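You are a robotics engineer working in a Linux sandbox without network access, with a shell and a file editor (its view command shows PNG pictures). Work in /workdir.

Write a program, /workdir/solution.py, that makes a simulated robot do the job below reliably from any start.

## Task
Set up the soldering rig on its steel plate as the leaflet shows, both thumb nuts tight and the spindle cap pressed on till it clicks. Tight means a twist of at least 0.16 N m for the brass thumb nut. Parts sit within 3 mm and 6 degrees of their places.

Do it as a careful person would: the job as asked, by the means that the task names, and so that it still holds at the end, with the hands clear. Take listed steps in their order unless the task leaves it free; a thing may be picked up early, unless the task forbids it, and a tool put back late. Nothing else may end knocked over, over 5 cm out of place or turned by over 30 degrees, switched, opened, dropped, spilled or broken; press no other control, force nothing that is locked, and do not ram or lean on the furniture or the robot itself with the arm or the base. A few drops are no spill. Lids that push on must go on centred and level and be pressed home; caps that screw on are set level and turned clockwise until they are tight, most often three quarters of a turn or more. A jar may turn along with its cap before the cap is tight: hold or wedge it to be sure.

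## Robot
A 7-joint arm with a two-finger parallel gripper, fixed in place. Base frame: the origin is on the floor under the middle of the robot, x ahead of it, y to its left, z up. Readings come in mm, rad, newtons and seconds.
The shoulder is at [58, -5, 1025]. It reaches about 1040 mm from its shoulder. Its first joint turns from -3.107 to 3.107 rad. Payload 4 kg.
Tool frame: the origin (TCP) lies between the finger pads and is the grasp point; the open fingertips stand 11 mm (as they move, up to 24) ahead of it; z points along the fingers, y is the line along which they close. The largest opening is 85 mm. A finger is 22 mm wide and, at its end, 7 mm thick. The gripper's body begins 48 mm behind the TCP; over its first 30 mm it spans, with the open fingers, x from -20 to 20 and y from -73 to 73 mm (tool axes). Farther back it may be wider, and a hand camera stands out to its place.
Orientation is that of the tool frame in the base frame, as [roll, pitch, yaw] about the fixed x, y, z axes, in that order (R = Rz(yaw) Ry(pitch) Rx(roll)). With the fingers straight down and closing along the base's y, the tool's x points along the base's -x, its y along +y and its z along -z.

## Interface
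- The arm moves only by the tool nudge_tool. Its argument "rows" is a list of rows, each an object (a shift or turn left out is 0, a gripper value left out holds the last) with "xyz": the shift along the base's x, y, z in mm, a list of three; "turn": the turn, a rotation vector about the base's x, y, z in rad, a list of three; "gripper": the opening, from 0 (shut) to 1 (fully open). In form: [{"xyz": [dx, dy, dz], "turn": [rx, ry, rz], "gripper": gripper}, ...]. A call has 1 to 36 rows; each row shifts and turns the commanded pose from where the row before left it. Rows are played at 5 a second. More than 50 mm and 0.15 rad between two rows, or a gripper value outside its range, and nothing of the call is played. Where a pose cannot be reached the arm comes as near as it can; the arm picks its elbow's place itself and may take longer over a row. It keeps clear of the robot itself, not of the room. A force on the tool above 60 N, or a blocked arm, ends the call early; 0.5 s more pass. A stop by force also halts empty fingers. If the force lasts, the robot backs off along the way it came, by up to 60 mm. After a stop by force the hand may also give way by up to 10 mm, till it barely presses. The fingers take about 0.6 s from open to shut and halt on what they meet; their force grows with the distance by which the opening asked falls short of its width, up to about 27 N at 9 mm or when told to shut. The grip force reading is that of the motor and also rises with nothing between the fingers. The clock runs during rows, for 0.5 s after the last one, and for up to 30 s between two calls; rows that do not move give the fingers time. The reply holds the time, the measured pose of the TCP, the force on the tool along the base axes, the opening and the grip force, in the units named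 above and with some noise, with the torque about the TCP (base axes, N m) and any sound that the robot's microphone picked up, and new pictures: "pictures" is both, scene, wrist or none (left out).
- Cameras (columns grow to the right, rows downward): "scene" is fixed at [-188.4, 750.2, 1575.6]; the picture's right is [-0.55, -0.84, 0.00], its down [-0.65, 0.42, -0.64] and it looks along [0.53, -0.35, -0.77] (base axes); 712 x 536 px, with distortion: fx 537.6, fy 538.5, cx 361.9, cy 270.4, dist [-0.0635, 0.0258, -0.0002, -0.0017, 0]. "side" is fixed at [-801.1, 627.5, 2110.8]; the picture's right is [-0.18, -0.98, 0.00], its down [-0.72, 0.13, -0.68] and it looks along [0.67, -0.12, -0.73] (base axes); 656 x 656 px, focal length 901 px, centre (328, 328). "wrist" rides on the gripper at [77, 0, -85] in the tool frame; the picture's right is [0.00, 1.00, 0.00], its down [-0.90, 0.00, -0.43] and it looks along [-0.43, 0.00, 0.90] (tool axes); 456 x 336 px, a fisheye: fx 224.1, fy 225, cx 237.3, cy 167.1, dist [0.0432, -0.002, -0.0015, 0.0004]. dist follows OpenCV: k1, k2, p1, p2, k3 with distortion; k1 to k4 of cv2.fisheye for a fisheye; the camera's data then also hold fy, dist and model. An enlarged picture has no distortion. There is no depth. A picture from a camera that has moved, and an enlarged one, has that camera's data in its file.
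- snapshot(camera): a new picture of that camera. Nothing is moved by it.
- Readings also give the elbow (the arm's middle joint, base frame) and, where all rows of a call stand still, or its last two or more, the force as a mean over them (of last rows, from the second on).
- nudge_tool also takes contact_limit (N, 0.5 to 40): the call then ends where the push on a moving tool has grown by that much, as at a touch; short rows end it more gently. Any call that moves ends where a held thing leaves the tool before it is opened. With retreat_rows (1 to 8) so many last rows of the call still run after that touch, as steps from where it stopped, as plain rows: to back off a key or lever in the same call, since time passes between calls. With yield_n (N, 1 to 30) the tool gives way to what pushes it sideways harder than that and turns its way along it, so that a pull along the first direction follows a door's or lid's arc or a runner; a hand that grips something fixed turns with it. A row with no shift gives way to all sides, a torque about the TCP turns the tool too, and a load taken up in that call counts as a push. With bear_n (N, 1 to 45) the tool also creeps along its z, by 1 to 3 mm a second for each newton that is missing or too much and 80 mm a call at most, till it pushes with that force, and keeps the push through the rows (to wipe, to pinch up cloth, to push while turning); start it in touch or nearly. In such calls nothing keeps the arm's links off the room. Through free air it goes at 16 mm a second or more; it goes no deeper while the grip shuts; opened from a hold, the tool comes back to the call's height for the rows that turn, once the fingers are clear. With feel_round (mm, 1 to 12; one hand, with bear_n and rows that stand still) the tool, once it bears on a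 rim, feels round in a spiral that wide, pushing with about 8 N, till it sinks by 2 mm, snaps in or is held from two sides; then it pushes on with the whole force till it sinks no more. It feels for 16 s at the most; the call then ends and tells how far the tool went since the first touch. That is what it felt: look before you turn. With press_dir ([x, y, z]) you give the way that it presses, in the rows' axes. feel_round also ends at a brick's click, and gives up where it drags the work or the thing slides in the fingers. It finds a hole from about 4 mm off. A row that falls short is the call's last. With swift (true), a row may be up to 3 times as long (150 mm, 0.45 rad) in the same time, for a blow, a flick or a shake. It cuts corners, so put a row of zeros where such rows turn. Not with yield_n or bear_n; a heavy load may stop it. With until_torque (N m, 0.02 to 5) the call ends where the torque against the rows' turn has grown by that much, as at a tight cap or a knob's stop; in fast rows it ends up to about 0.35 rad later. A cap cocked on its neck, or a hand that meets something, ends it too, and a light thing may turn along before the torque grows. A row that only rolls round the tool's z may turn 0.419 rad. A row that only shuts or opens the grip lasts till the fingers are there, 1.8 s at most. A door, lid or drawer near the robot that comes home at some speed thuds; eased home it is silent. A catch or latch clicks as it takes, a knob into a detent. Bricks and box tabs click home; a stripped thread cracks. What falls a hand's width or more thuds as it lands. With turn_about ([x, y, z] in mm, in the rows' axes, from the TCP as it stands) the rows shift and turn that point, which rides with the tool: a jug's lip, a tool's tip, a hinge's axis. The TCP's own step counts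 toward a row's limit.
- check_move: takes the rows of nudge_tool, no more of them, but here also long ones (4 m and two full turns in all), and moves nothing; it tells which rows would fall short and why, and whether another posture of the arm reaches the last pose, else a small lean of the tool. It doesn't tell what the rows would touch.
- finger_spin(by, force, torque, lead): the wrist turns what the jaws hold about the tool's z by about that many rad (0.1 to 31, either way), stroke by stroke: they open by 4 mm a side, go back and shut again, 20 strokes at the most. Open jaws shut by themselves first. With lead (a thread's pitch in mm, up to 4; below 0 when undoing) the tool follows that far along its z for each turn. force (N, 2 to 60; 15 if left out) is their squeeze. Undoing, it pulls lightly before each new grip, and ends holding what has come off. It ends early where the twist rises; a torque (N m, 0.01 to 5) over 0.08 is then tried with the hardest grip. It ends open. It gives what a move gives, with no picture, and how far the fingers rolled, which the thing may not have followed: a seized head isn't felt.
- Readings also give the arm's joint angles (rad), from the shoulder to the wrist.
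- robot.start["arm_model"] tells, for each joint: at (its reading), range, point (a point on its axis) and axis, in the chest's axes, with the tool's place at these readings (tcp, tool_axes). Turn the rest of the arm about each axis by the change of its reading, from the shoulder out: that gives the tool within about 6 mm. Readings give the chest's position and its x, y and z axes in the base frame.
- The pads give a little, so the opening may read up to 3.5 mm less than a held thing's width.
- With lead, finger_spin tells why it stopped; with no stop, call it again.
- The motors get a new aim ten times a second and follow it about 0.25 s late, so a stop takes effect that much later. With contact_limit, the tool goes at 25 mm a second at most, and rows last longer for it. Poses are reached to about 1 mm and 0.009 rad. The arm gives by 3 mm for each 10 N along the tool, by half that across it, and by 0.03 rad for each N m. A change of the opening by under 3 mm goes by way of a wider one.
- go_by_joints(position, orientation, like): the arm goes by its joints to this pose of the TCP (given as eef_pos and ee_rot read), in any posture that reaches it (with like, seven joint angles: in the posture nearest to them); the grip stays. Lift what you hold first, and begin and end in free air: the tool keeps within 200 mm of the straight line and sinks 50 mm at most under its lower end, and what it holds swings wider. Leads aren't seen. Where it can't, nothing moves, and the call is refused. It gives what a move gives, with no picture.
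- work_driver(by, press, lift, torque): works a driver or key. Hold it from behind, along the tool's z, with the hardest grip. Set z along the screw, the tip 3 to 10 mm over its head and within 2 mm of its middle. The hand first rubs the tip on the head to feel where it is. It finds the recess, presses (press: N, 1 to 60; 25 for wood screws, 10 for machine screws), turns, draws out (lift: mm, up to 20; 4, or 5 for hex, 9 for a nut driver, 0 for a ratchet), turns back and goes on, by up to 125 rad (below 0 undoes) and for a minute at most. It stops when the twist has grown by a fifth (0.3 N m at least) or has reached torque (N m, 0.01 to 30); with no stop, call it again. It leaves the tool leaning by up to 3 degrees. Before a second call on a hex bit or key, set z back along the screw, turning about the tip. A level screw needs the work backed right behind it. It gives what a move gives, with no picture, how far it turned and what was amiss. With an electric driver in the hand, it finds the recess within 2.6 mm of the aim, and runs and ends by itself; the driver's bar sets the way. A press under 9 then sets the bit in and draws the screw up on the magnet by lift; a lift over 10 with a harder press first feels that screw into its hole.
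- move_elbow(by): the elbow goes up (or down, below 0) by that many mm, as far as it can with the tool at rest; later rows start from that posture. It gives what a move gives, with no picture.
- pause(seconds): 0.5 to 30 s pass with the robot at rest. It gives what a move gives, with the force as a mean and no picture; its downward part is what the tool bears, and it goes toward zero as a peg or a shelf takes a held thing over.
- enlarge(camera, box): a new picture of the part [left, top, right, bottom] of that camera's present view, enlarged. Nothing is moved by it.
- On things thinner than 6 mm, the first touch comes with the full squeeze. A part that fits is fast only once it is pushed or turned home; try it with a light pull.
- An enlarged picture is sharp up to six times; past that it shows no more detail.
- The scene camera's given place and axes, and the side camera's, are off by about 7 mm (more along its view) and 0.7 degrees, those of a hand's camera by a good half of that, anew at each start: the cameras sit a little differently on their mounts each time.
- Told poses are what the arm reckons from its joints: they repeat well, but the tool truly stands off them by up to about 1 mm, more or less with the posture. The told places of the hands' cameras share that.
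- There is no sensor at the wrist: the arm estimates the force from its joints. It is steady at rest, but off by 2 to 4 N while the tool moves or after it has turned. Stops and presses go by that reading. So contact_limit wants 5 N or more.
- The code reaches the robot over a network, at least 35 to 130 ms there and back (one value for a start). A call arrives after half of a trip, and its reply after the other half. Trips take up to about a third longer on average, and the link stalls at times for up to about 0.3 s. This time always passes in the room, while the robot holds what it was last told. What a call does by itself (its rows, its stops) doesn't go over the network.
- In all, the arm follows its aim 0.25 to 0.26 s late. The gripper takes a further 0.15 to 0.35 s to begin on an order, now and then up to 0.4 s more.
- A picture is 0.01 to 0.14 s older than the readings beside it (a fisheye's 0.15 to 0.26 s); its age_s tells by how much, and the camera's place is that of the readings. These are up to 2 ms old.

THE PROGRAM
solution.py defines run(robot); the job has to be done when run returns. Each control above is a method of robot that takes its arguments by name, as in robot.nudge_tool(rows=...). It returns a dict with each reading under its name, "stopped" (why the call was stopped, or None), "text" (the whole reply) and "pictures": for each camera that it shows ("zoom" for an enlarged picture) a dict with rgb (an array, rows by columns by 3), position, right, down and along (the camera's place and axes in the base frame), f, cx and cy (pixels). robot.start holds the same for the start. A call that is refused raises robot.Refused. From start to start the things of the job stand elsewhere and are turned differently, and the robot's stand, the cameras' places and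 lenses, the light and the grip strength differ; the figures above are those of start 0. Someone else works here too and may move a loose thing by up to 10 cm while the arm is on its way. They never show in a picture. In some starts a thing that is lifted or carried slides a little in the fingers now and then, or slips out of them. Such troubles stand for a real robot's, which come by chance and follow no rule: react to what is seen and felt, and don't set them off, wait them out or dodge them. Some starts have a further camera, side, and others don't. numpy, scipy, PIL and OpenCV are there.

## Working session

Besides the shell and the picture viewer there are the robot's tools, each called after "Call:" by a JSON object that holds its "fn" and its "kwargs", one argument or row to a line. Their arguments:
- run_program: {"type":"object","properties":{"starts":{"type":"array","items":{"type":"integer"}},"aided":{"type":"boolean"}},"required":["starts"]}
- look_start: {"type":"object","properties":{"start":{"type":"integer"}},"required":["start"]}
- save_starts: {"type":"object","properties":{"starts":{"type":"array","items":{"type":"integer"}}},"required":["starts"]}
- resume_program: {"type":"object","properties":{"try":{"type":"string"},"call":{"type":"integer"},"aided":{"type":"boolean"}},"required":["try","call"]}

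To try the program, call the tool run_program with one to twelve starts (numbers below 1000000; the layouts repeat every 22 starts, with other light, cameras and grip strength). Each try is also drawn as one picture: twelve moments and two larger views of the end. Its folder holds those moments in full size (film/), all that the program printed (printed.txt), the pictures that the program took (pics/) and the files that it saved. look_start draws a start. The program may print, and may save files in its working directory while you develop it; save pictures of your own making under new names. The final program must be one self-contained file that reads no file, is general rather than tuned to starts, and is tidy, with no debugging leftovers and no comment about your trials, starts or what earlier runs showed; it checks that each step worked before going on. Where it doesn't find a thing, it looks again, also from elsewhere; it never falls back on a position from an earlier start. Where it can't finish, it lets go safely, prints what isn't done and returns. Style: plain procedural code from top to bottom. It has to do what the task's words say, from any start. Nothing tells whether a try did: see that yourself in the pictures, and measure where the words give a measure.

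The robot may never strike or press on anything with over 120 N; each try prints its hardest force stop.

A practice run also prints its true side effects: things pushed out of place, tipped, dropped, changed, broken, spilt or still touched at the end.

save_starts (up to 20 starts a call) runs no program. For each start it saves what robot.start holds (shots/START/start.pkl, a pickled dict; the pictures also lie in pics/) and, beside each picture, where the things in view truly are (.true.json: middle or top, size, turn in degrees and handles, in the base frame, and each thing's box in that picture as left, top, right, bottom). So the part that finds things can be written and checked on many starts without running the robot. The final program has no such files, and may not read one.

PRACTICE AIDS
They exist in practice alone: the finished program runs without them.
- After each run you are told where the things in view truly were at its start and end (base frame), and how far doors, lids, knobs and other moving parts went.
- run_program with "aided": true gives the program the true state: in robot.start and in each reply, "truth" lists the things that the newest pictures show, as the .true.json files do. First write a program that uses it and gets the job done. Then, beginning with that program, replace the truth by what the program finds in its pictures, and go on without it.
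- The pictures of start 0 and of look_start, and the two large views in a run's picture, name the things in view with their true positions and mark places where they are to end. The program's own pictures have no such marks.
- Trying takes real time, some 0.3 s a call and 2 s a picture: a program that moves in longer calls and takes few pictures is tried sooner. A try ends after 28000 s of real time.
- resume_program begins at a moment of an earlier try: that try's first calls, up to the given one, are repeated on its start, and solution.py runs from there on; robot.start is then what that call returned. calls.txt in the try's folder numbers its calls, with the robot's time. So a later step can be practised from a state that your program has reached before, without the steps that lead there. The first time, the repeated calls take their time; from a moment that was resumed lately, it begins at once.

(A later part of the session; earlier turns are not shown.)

View /workdir/pics/a.png

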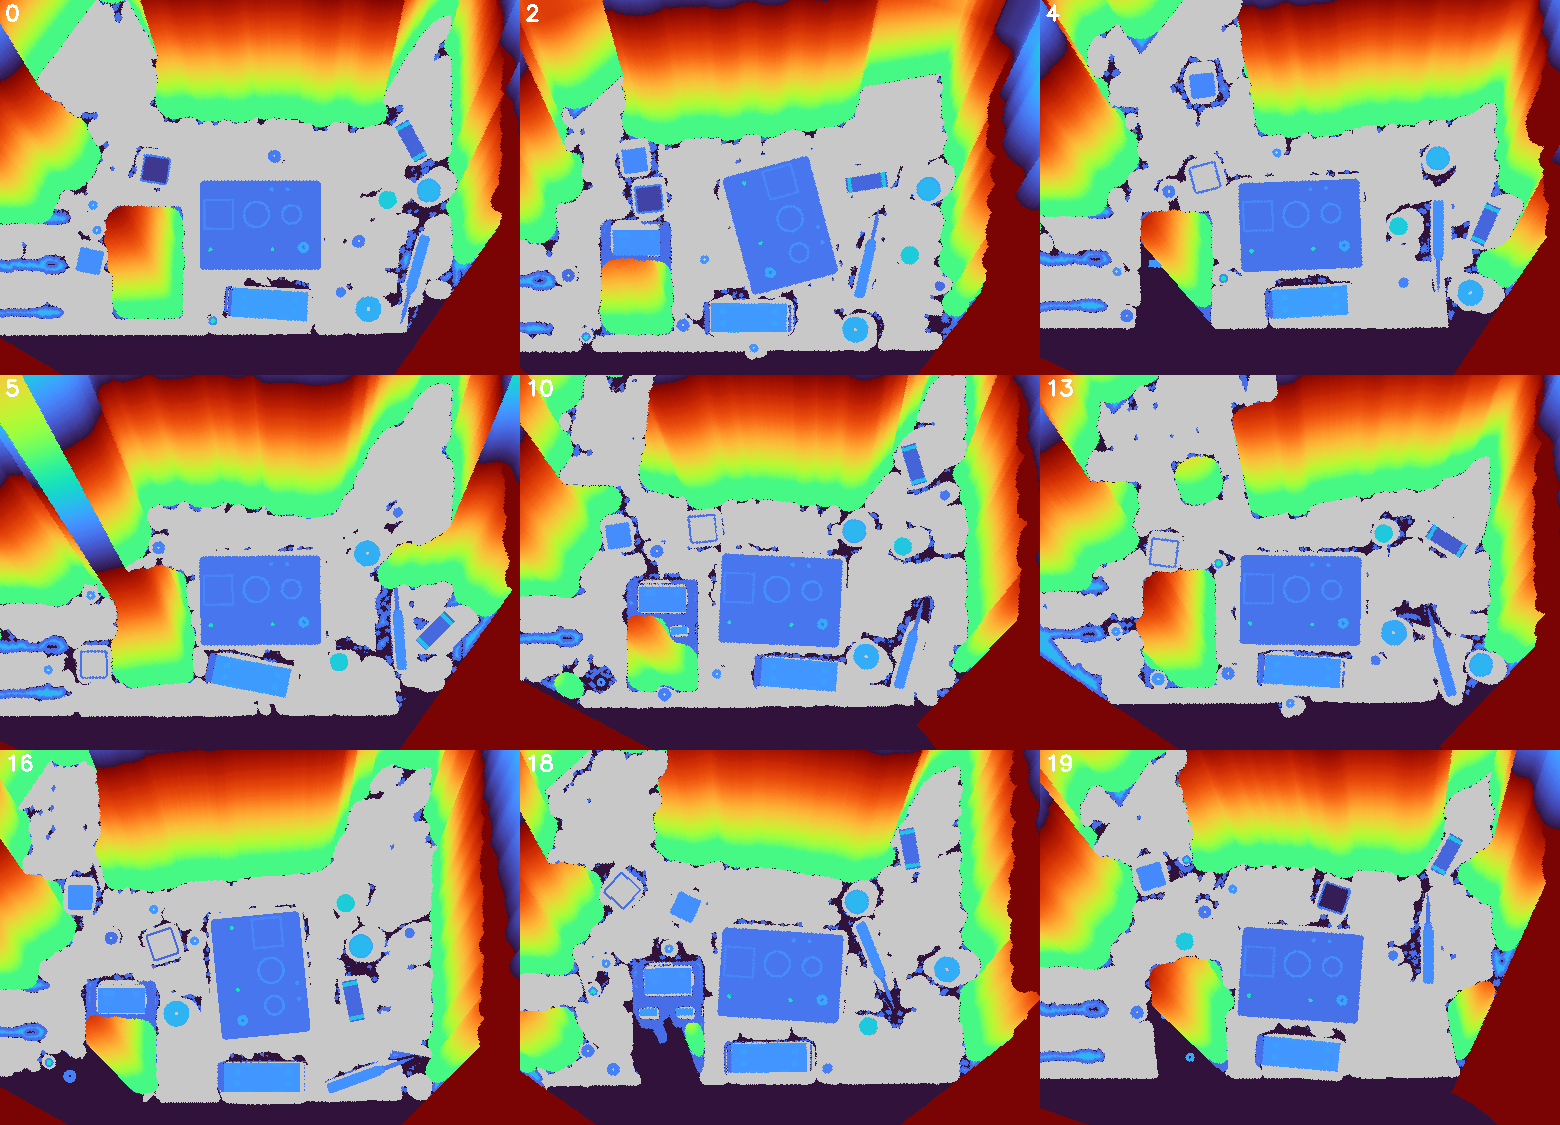

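```bash
cd /workdir && ls && cat build.sh && wc -l src/*.py && cat src/00_head.py src/10_geom.py src/15_parts.py
```

```text
__pycache__
a.txt
b.txt
base.py
build.sh
calib.pkl
d2.py
dev.py
exp.py
lib.py
m1.py
m2.py
m3.py
mount8.npy
pics
runs
shots
solution.py
src
start0
t1.py
t2.py
truth.py
x_survey.py
#!/bin/bash
# usage: build.sh [extra files]
cd /workdir; cat src/[0-9]*.py "$@" > solution.py; python -m py_compile solution.py && wc -l solution.py
   28 src/00_head.py
   99 src/10_geom.py
  109 src/15_parts.py
   68 src/20_arm.py
   28 src/25_look.py
  125 src/30_fit.py
  156 src/40_find.py
   81 src/50_room.py
  694 total
"""Sets up the soldering rig on its steel plate. Lengths are in mm, angles in rad, poses are 4x4 matrices."""
import itertools

import cv2
import numpy as np
from numpy.linalg import inv, norm
from scipy.spatial.transform import Rotation

TABLE = 740.0
SHOULDER = np.array([58.0, -5.0, 1025.0])
UPPER_ARM, FOREARM, WRIST_TO_TCP = 420.8, 314.3, 309.5
CAMERA_MOUNT = np.array([[0, -0.902257, -0.431199, 76.9], [1, 0, 0, 0],
                         [0, -0.431199, 0.902257, -84.15], [0, 0, 0, 1]])

# Tones against the bare table, as logarithms: brightness, red over green, blue over green, play in brightness.
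COLOURS = {"table": (0.0, 0.0, 0.0, 0.2), "white": (-0.05, 0.01, -0.01, 0.2), "tinned": (0.0, -0.03, 0.03, 0.25),
           "grey": (-0.38, -0.03, 0.025, 0.2), "shiny": (-0.3, -0.02, 0.01, 0.5), "steel": (-0.7, -0.07, 0.09, 0.2),
           "black": (-1.3, -0.01, 0.01, 0.3), "amber": (-0.55, 0.26, -1.1, 0.25), "brass": (-0.5, 0.18, -0.85, 0.35),
           "wool": (-1.2, 0.2, -0.88, 0.35), "sponge": (-0.4, 0.13, -0.75, 0.2), "red": (-0.9, 0.93, -0.2, 0.3),
           "orange": (-0.8, 0.53, -0.5, 0.25), "green": (-0.85, -0.38, -0.18, 0.25),
           "blue": (-0.67, -0.38, 0.35, 0.25), "laminate": (-0.55, -0.28, 0.24, 0.3), "wall": (-0.2, -0.1, 0.02, 0.3), "wood": (-0.45, 0.25, -0.37, 0.25), "any": (0.0, 0.0, 0.0, 1.0)}

LAYER = {name: k for k, name in enumerate([*COLOURS, "ground", "busy", "edges"])}

now = {"offset": np.zeros(3), "mount error": np.eye(4)}
things = []


# ---------------------------------------------------------------- poses and meshes

def pose(position=(0, 0, 0), turn=(0, 0, 0)):
    """A 4x4 pose from a position and a rotation vector."""
    T = np.eye(4)
    T[:3, :3] = cv2.Rodrigues(np.array(turn, float))[0]
    T[:3, 3] = position
    return T


def flat(x, y, z, yaw=0.0):
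    return pose((x, y, z), (0, 0, yaw))


def apply(T, points):
    return np.asarray(points, float) @ T[:3, :3].T + T[:3, 3]


def moved(T, shift=(0, 0, 0), turn=(0, 0, 0)):
    """T shifted along, and turned on the spot about, the axes of its parent frame."""
    out = pose(turn=turn) @ T
    out[:3, 3] = T[:3, 3] + shift
    return out


def turn_between(A, B):
    return Rotation.from_matrix(B[:3, :3] @ A[:3, :3].T).as_rotvec()


def yaw_of(T):
    return np.arctan2(T[1, 0], T[0, 0])


def lean_of(T):
    return np.arccos(np.clip(T[2, 2], -1, 1))


def wrap(angle):
    return (angle + np.pi) % (2 * np.pi) - np.pi


def ring(a, b, r, z, x=0.0, y=0.0):
    """A level rectangle with half sides a and b and corner radius r."""
    quarter = np.repeat(np.arange(4), 9)
    angle = (quarter + np.tile(np.linspace(0, 1, 9), 4)) * np.pi / 2
    return np.c_[x + np.array([1, -1, -1, 1])[quarter] * (a - r) + r * np.cos(angle),
                 y + np.array([1, 1, -1, -1])[quarter] * (b - r) + r * np.sin(angle),
                 np.full(36, z)]


def skin(colour, rings, T=np.eye(4)):
    """Coloured triangles that join the rings, taken up the outside and down the inside."""
    colours = colour.split() if " " in colour else [colour] * (len(rings) - 1)
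    out = []
    for low, high, name in zip(rings, rings[1:], colours):
        low, high = apply(T, low), apply(T, high)
        low_next, high_next = np.roll(low, -1, 0), np.roll(high, -1, 0)
        out += [(t, name) for t in np.stack([low, low_next, high_next], 1)]
        out += [(t, name) for t in np.stack([low, high_next, high], 1)]
    return out


def lathe(colour, profile, x=0.0, y=0.0, T=np.eye(4)):
    return skin(colour, [ring(r, r, r, z, x, y) for r, z in profile], T)


def block(colour, a, b, bottom, top, x=0.0, y=0.0, r=0.0, T=np.eye(4)):
    return skin(colour, [ring(0, 0, 0, bottom, x, y), ring(a, b, r, bottom, x, y),
                         ring(a, b, r, top, x, y), ring(0, 0, 0, top, x, y)], T)


def patch(colour, a, b, r, z, x=0.0, y=0.0):
    """A flat mark on a top face, such as the mouth of a hole."""
    return skin(colour, [ring(a, b, r, z + 0.02, x, y), ring(0, 0, 0, z + 0.02, x, y)])


def mesh(triangles):
    """Faces and edges of a shape. An edge's weight says how plainly it shows as a crease."""
    tri = np.array([t for t, _ in triangles])
    colour = np.array([LAYER[c] for _, c in triangles])
    normal = np.cross(tri[:, 1] - tri[:, 0], tri[:, 2] - tri[:, 0])
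    area = np.linalg.norm(normal, axis=1)
    real = area > 1e-6
    tri, colour, normal, area = tri[real], colour[real], normal[real] / area[real, None], area[real]
    sides = {}
    for face, corners in enumerate((np.round(tri + 1e-5, 3) + 0.0).tolist()):
        for k in range(3):
            key = frozenset((tuple(corners[k]), tuple(corners[k - 1])))
            sides.setdefault(key, [tri[face, [k, k - 1]]]).append(face)
    ends = np.array([s[0] for s in sides.values()])
    faces = np.array([(s[1], s[-1]) for s in sides.values()])
    bend = (normal[faces[:, 0]] * normal[faces[:, 1]]).sum(1)
    border = (faces[:, 0] == faces[:, 1]) | (colour[faces[:, 0]] != colour[faces[:, 1]])
    keep = border | (bend < 0.9999)
    return dict(tri=tri, colour=colour, normal=normal, area=area, ends=ends[keep], faces=faces[keep],
                crease=np.where(border, 1.0, 0.35 * (bend < 0.88))[keep],
                corners=np.unique(np.round(tri.reshape(-1, 3), 2), axis=0))


# ---------------------------------------------------------------- the parts, each in its own frame, standing on z = 0

STUDS = [(-100.0, -48.0), (24.0, -48.0)]
PLATE_TOP = 10.0


def plate_shape():
    t = PLATE_TOP
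    faces = block("steel", 120, 88, 0, t, r=8)
    for x, y in STUDS:
        faces += lathe("steel shiny shiny shiny", [(3, t), (3, 40), (3, 48.8), (2, 50.7), (0, 50.7)], x, y)
    for x in (22, 54):
        faces += lathe("steel shiny shiny", [(3, t), (3, 15.5), (1.85, 17.5), (0, 17.5)], x, 72)
    for x, outer in ((-8, 26.6), (62, 20.05)):
        faces += lathe("steel", [(outer, t), (outer, 16.2), (outer - 1.3, 16.2), (outer - 3, 14.5), (outer - 3, t)], x, 22)
    faces += lathe("steel shiny shiny black", [(10, t), (10, 24.3), (5.45, 24.3), (4.25, 23.1), (4.25, t)], 86, -44)
    frame = ((30.3, 2.5, t), (30.3, 2.5, 14), (29, 1, 14), (27.5, 0, 12.5), (27.5, 0, t))
    return faces + skin("steel", [ring(a, a, r, z, -84, 22) for a, r, z in frame])


def carrier_shape():
    faces = block("green", 75, 28, 0, 5.8)
    for i in (1, -1):
        faces += patch("any", 3.6, 3.6, 3.6, 5.8, 62 * i)
        for k, (a, b, x, y) in itertools.product((1, -1), ((5, 4.5, 51.3, 11.7), (10, 1.6, 30, 26.4))):
            levels = ((a, b, 5.8), (a - 0.9, b - 0.9, 9), (0, 0, 9))
            faces += skin("green", [ring(u, v, 0, z, x * i, y * k) for u, v, z in levels])
    return faces


def board_shape():
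    return (block("laminate", 46, 24.5, 0, 0.8) + block("tinned", 11, 5.5, 0.8, 2.4, -25, 14.5)
            + block("black", 7.1, 7.1, 0.8, 1.5, -25, -2) + block("tinned", 5.9, 6.4, 0.8, 2.2, 30, 12.5))


def clamp_shape():
    nose = [ring(3, 6.95, 0, 13.7, -4.8), ring(0.95, 6.1, 0, 23, -2.85), ring(0, 0, 0, 23, -2.85)]
    return (block("red", 11.35, 6.95, 0, 7.8, 2.35) + patch("any", 3.8, 3.8, 3.8, 7.8)
            + skin("red", nose, pose(turn=(0, np.pi / 2, 0))))


def cradle_shape():
    faces = block("grey", 40, 14, 0, 7.8)
    for i in (1, -1):
        faces += patch("any", 3.6, 3.6, 3.6, 7.8, 16 * i)
        for k in (1, -1):
            foot = ring(3.05, 7, 0, 7.8, 34.15 * i, 7 * k)
            top = np.c_[foot[:, :2], 22 + 13.4 * np.abs(foot[:, 1]) / 14]
            faces += skin("grey", [foot, top, 0 * top + top.mean(0)])
    return faces


def dish_shape():
    levels = ((0, 0), (27.1, 0), (27.1, 12.5), (26.3, 12.5), (24.9, 11), (24.9, 1.9), (0, 1.9))
    return skin("grey", [ring(a, a, max(a - 21.9, 0), z) for a, z in levels])


def iron_shape():
    along = pose((0, 0, 9.5), (0, np.pi / 2, 0))
    angles = np.pi / 8 + np.arange(8) * np.pi / 4
    handle = [np.c_[r * np.cos(angles), r * np.sin(angles), np.full(8, x)]
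              for r, x in ((0, -90), (7.8, -90), (10.28, -86), (10.28, 15.5), (0, 15.5))]
    front = [(9, 15.5), (5.8, 27.4), (3.2, 27.4), (3.2, 70.5), (2.2, 70.5), (0.3, 91)]
    return skin("amber", handle, along) + lathe("black black shiny shiny shiny", front, T=along)


def fingertip(width):
    """How far the fingertips stand ahead of the TCP at this opening."""
    return np.sqrt(57.5 ** 2 - (width / 2 - 5.5) ** 2) - 32.5


def pad_shape():
    """A finger's pad: its gripping face is z = 0 and its tip is y = 0."""
    rims = [np.r_[ring(11, 18.75, 0, z, 0, 18.75)[:18], ring(11, 18.75, 5, z, 0, 18.75)[18:]] for z in (0, 1.55, 6.6)]
    return skin("black black steel steel", [ring(0, 0, 0, 0, 0, 18.75), *rims, ring(0, 0, 0, 6.6, 0, 18.75)])


def pad_pose(width, side):
    return flat(0, 0, 0, (1 - side) * np.pi / 2) @ pose((0, width / 2 + 0.12, fingertip(width)), (-np.pi / 2, 0, 0))


SHAPES = {name: mesh(faces) for name, faces in {
    "plate": plate_shape(),
    "spacer": lathe("black", [(3.45, 1), (4.5, 0), (8, 0), (8, 18), (4.5, 18), (3.45, 17), (3.45, 1)]),
    "carrier": carrier_shape(),
    "board": board_shape(),
    "clamp": clamp_shape(),
    "nut": lathe("brass brass brass brass brass any",
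                 [(3.35, 0), (7, 0), (7, 3.3), (12, 3.3), (12, 12.7), (3.35, 12.7), (3.35, 0)]),
    "cradle": cradle_shape(),
    "dish": dish_shape(),
    "jar": lathe("white white orange white white white white",
                 [(0, 0), (16.9, 0), (16.9, 6), (16.9, 25), (16.9, 26.2), (17.3, 26.2), (17.3, 38), (0, 39.5)]),
    "tin": lathe("grey grey grey wool wool", [(0, 0), (23.1, 0), (23.1, 22.7), (21.5, 22.7), (19, 26.7), (0, 30)]),
    "sponge": block("sponge", 23.5, 23.5, 0, 16.5, r=3.8),
    "spindle": lathe("shiny", [(0, 0), (3.9, 0), (3.9, 10.2), (8, 10.2), (8, 13.4), (4, 13.4), (4, 51.3),
                               (2.85, 53.6), (0, 53.6)]),
    "spool": lathe("blue blue blue shiny blue blue blue any any",
                   [(4.6, 0), (25, 0), (25, 2.4), (21.2, 2.4), (21.2, 25.6), (25, 25.6), (25, 28), (5.5, 28),
                    (4.6, 27), (4.6, 0)]),
    "cap": lathe("black", [(0, 0), (9, 0), (9, 12), (0, 13.5)]),
    "iron": iron_shape(),
    "pad": pad_shape()}.items()}

# How many turns about its upright bring a part onto itself; 0 for a round part.
SYMMETRY = {"plate": 1, "spacer": 0, "carrier": 2, "board": 1, "clamp": 1, "nut": 0, "cradle": 2, "dish": 4, "jar": 0,
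            "tin": 0, "sponge": 4, "spindle": 0, "spool": 0, "cap": 0, "iron": 1}
```

```bash
cd /workdir && cat src/20_arm.py src/25_look.py src/30_fit.py
```

```text
# ---------------------------------------------------------------- moving the arm

def bearing(point):
    return np.arctan2(point[1] - SHOULDER[1], point[0] - SHOULDER[0])


def distance_out(point):
    return np.hypot(point[0] - SHOULDER[0], point[1] - SHOULDER[1])


def stance(bearing_angle, out, z, heading=-np.pi, lean_x=0.0, lean_y=0.0):
    """A hand pose given round the shoulder. Heading is where the camera looks, counted from straight out."""
    down = pose(turn=(lean_x, lean_y, 0)) @ flat(0, 0, 0, heading) @ np.diag([-1.0, 1, -1, 1])
    return flat(*SHOULDER[:2], 0, bearing_angle) @ flat(out, 0, z) @ down


def stance_of(T):
    """The figures that stance() makes T from, with the heading in the range that the last joint covers."""
    local = flat(0, 0, 0, -bearing(T[:3, 3])) @ T
    axis = np.cross([0, 0, -1], local[:3, 2])
    lean = axis * np.arccos(np.clip(-local[2, 2], -1, 1)) / max(norm(axis), 1e-9)
    heading = (yaw_of(pose(turn=-lean) @ local) + np.pi) % (2 * np.pi) - 2 * np.pi
    return np.array([bearing(T[:3, 3]), distance_out(T[:3, 3]), T[2, 3], heading, *lean[:2]])


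def note(reply):
    """Keep the readings of a reply."""
    hand = pose(reply["eef_pos"] + now["offset"], Rotation.from_euler("xyz", reply["ee_rot"]).as_rotvec())
    now.update(hand=hand, width=reply["width"], force=np.array(reply["ft_force"]),
               joints=np.array(reply["joint angles"]), stopped=reply["stopped"], text=reply["text"])
    return reply


def rows_along(poses):
    return [dict(xyz=(b - a)[:3, 3].tolist(), turn=turn_between(a, b).tolist()) for a, b in zip(poses, poses[1:])]


def straight(start, goal, step=45.0):
    shift, turn = (goal - start)[:3, 3], turn_between(start, goal)
    count = int(max(norm(shift) / step, norm(turn) / 0.13)) + 1
    return rows_along([moved(start, shift * k, turn * k) for k in np.linspace(0, 1, count + 1)])


def curved(start, goal):
    """Rows that swing round the shoulder and keep the last joint inside its range."""
    a, b = stance_of(start), stance_of(goal)
    for count in itertools.count(1):
        rows = rows_along([stance(*(a + (b - a) * k)) for k in np.linspace(0, 1, count + 1)])
        if all(norm(row["xyz"]) < 48 and norm(row["turn"]) < 0.145 for row in rows):
            return rows


def play(robot, rows, rest=0, **options):
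    """Play rows, then rest for some rows. Tells whether they ran to their end."""
    rows = rows + [dict(xyz=[0, 0, 0])] * rest
    for first in range(0, len(rows), 36):
        if note(robot.nudge_tool(rows=rows[first:first + 36], **options))["stopped"]:
            return False
    return True


def unfold(robot, goal):
    """Go by the joints to a pose, in the posture with the elbow up."""
    like = [bearing(goal[:3, 3]), 0.5, 0, 1.3, 0, 1.3, wrap(stance_of(goal)[3] + np.pi)]
    note(robot.go_by_joints(position=(goal[:3, 3] - now["offset"]).tolist(), like=[float(q) for q in like],
                            orientation=Rotation.from_matrix(goal[:3, :3]).as_euler("xyz").tolist()))


# ---------------------------------------------------------------- taking pictures

def view_of(picture):
    told = pose(picture["position"], Rotation.from_matrix(
        np.c_[picture["right"], picture["down"], picture["along"]]).as_rotvec())
    return dict(rgb=picture["rgb"], f=picture["f"], centre=np.array([picture["cx"], picture["cy"]]),
                told=told, slopes=slopes(picture["rgb"], 1.0))


def look(robot, points):
    """An enlarged picture from the hand's camera that holds these points."""
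    lens = robot.start["pictures"]["wrist"]
    rays = apply(inv(now["hand"] @ CAMERA_MOUNT @ now["mount error"]), points)
    rays = rays[:, :2] / np.maximum(rays[:, 2:], 20)
    half = max(np.ptp(rays, axis=0).max() / 2, 0.17)
    window = (rays.max(0) + rays.min(0)) / 2 + half * np.stack(np.meshgrid([-1, 0, 1], [-1, 0, 1]), -1)
    matrix = np.array([[lens["f"], 0, lens["cx"]], [0, lens["fy"], lens["cy"]], [0, 0, 1]])
    u, v = cv2.fisheye.distortPoints(window, matrix, np.array(lens["dist"], float)).transpose(2, 0, 1)
    size = np.array(lens["rgb"].shape[1::-1])
    low = np.clip([u[:, 0].max(), v[0].max()], 0, size - 40)
    high = np.clip([u[:, 2].min(), v[2].min()], low + 40, size)
    view = view_of(robot.enlarge(camera="wrist", box=[int(round(b)) for b in (*low, *high)])["pictures"]["zoom"])
    view["hand"] = view["told"] @ inv(CAMERA_MOUNT)
    now["offset"] = now["offset"] + (view["hand"] - now["hand"])[:3, 3]
    now["hand"] = view["hand"]
    return view


# ---------------------------------------------------------------- matching shapes to pictures

def project(view, points):
    """Pixels of points that are given in the camera's frame."""
    return view["f"] * points[..., :2] / np.maximum(points[..., 2:], 1e-3) + view["centre"]


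def in_picture(view, pixels, margin=2):
    return ((pixels >= margin) & (pixels <= np.array(view["rgb"].shape[1::-1]) - 1 - margin)).all(-1)


def unhidden(points, bodies):
    """Which points the camera sees past the bodies, each a mesh with its pose in the camera's frame."""
    seen = points[:, 2] > 5
    rays = points[:, :2] / np.maximum(points[:, 2:], 1e-3)
    for shape, T in bodies:
        tri, normal = apply(T, shape["tri"]), shape["normal"] @ T[:3, :3].T
        offset = (tri[:, 0] * normal).sum(1)
        front = (offset < 0) & (tri[:, :, 2].min(1) > 1)
        tri, normal, offset = tri[front], normal[front], offset[front]
        outline = tri[:, :, :2] / tri[:, :, 2:]
        low, high = outline.min(1), outline.max(1)
        i, k = np.nonzero((rays[:, :1] > low[:, 0]) & (rays[:, :1] < high[:, 0])
                          & (rays[:, 1:] > low[:, 1]) & (rays[:, 1:] < high[:, 1]))
        a = outline[k] - rays[i, None]
        b = np.roll(a, -1, 1)
        inside = (a[:, :, 0] * b[:, :, 1] - a[:, :, 1] * b[:, :, 0] <= 1e-12).all(1)
        along = np.minimum((points[i] * normal[k]).sum(1), -1e-9)
        seen[i[inside & (offset[k] / along < 1 - 0.4 / points[i, 2])]] = False
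    return seen


def edge_points(view, shape, T, count, covers=()):
    """Evenly spread points on the edges that show: (points on the shape, pixels, normals, weights)."""
    front = (apply(T, shape["tri"][:, 0]) * (shape["normal"] @ T[:3, :3].T)).sum(1) < 0
    facing = front[shape["faces"]]
    weight = np.where(facing[:, 0] != facing[:, 1], 1.0, shape["crease"] * facing[:, 0])
    ends = apply(T, shape["ends"])
    weight *= ends[:, :, 2].min(1) > 5
    along = project(view, ends[:, 1]) - project(view, ends[:, 0])
    length = np.linalg.norm(shape["ends"][:, 1] - shape["ends"][:, 0], axis=1) * (weight > 0)
    total = np.cumsum(length)
    spots = (np.arange(count) + 0.5) / count * total[-1]
    k = np.minimum(np.searchsorted(total, spots), len(total) - 1)
    share = ((total[k] - spots) / np.maximum(length[k], 1e-9))[:, None]
    points = shape["ends"][k, 0] * share + shape["ends"][k, 1] * (1 - share)
    pixels = project(view, apply(T, points))
    normals = along[k, ::-1] * [1, -1] / np.maximum(np.linalg.norm(along[k], axis=1), 1e-9)[:, None]
    keep = (weight[k] > 0) & in_picture(view, pixels) & unhidden(apply(T, points), [(shape, T), *covers])
    return points[keep], pixels[keep], normals[keep], weight[k][keep]


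def sample(image, pixels):
    pixels = pixels.astype(np.float32)
    return cv2.remap(image, pixels[..., 0], pixels[..., 1], cv2.INTER_LINEAR, borderMode=cv2.BORDER_REPLICATE)


def slopes(rgb, blur):
    """Slopes across and down the picture, and the slope that its grain alone reaches."""
    smooth = cv2.GaussianBlur(np.sqrt(rgb.astype(np.float32) + 8), (0, 0), blur)
    across, down = (cv2.Sobel(smooth, cv2.CV_32F, dx, 1 - dx, scale=1 / 8) for dx in (1, 0))
    grain = np.percentile(np.sqrt((across[::3, ::3] ** 2 + down[::3, ::3] ** 2).sum(2)), 35)
    return across, down, max(2.0 * float(grain), 0.05)


def edges_near(view, pixels, normals, reach):
    """Picture edges that run like the model's, along each normal: their offsets and their plainness."""
    steps = np.arange(-np.ceil(reach) - 1, np.ceil(reach) + 2)
    line = pixels[:, None] + steps[None, :, None] * normals[:, None]
    across, down, grain = view["slopes"]
    gx, gy = sample(across, line), sample(down, line)
    slope = np.sqrt(((gx * normals[:, None, :1] + gy * normals[:, None, 1:]) ** 2).sum(2))
    aligned = slope ** 2 / ((gx ** 2 + gy ** 2).sum(2) + 1e-9)
    before, here, after = slope[:, :-2], slope[:, 1:-1], slope[:, 2:]
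    peak = (here > before) & (here >= after) & in_picture(view, line[:, 1:-1])
    offset = steps[1:-1] + peak * 0.5 * (before - after) / np.minimum(before - 2 * here + after, -1e-9)
    plain = peak * aligned[:, 1:-1] ** 3 * here ** 2 / (here ** 2 + (2 * grain) ** 2)
    return offset, plain * (0.5 + 0.5 * here / (here.max(1, keepdims=True) + 1e-9))


def fit(terms, spread, blurs, count=400):
    """Find the parameters that lay the shapes' edges on the pictures' edges.

    A term is (view, mesh, parameters -> pose in the camera's frame, covering bodies); spread is how far each
    parameter may be off, and blurs are the shrinking distances (mm) within which edges attract.
    """
    x = np.zeros(len(spread))
    stiffness = np.diag(1 / np.square(spread))
    for blur in blurs:
        matches = []
        for view, shape, place, covers in terms:
            T = place(x)
            points, pixels, normals, weight = edge_points(view, shape, T, count, covers)
            if len(points) < 8:
                continue
            size = np.median(apply(T, points)[:, 2]) / view["f"]
            width = max(blur / size, 0.7)
            rates = [((project(view, apply(place(x + step), points)) - pixels) * normals).sum(1) / step.sum()
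                     for step in np.diag(spread) * 1e-3]
            matches.append((*edges_near(view, pixels, normals, 3 * width), np.array(rates).T, weight, width))
        change = np.zeros(len(x))
        for _ in range(6):
            A, b = stiffness.copy(), -stiffness @ x
            for offset, plain, rates, weight, width in matches:
                pull = plain * np.exp(-0.5 * ((offset - (rates @ change)[:, None]) / width) ** 2)
                total = pull.sum(1) + 1e-9
                trust = weight * total / (total + 0.3) / (4 + 2 * width ** 2)
                A += rates.T @ (trust[:, None] * rates)
                b += rates.T @ (trust * (pull * offset).sum(1) / total)
            change = np.linalg.solve(A, b)
        x = x + change
    return x


def support(view, shape, T, covers=(), slack=0.45):
    """The share of the shape's visible edges that the picture confirms, and how many points that rests on."""
    points, pixels, normals, weight = edge_points(view, shape, T, 400, covers)
    if len(points) < 8:
        return 0.0, 0
    width = max(slack * view["f"] / np.median(apply(T, points)[:, 2]), 1.0)
    offset, plain = edges_near(view, pixels, normals, 2 * width)
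    found = (plain * np.exp(-0.5 * (offset / width) ** 2)).max(1)
    return float(found @ weight / weight.sum()), len(points)
```

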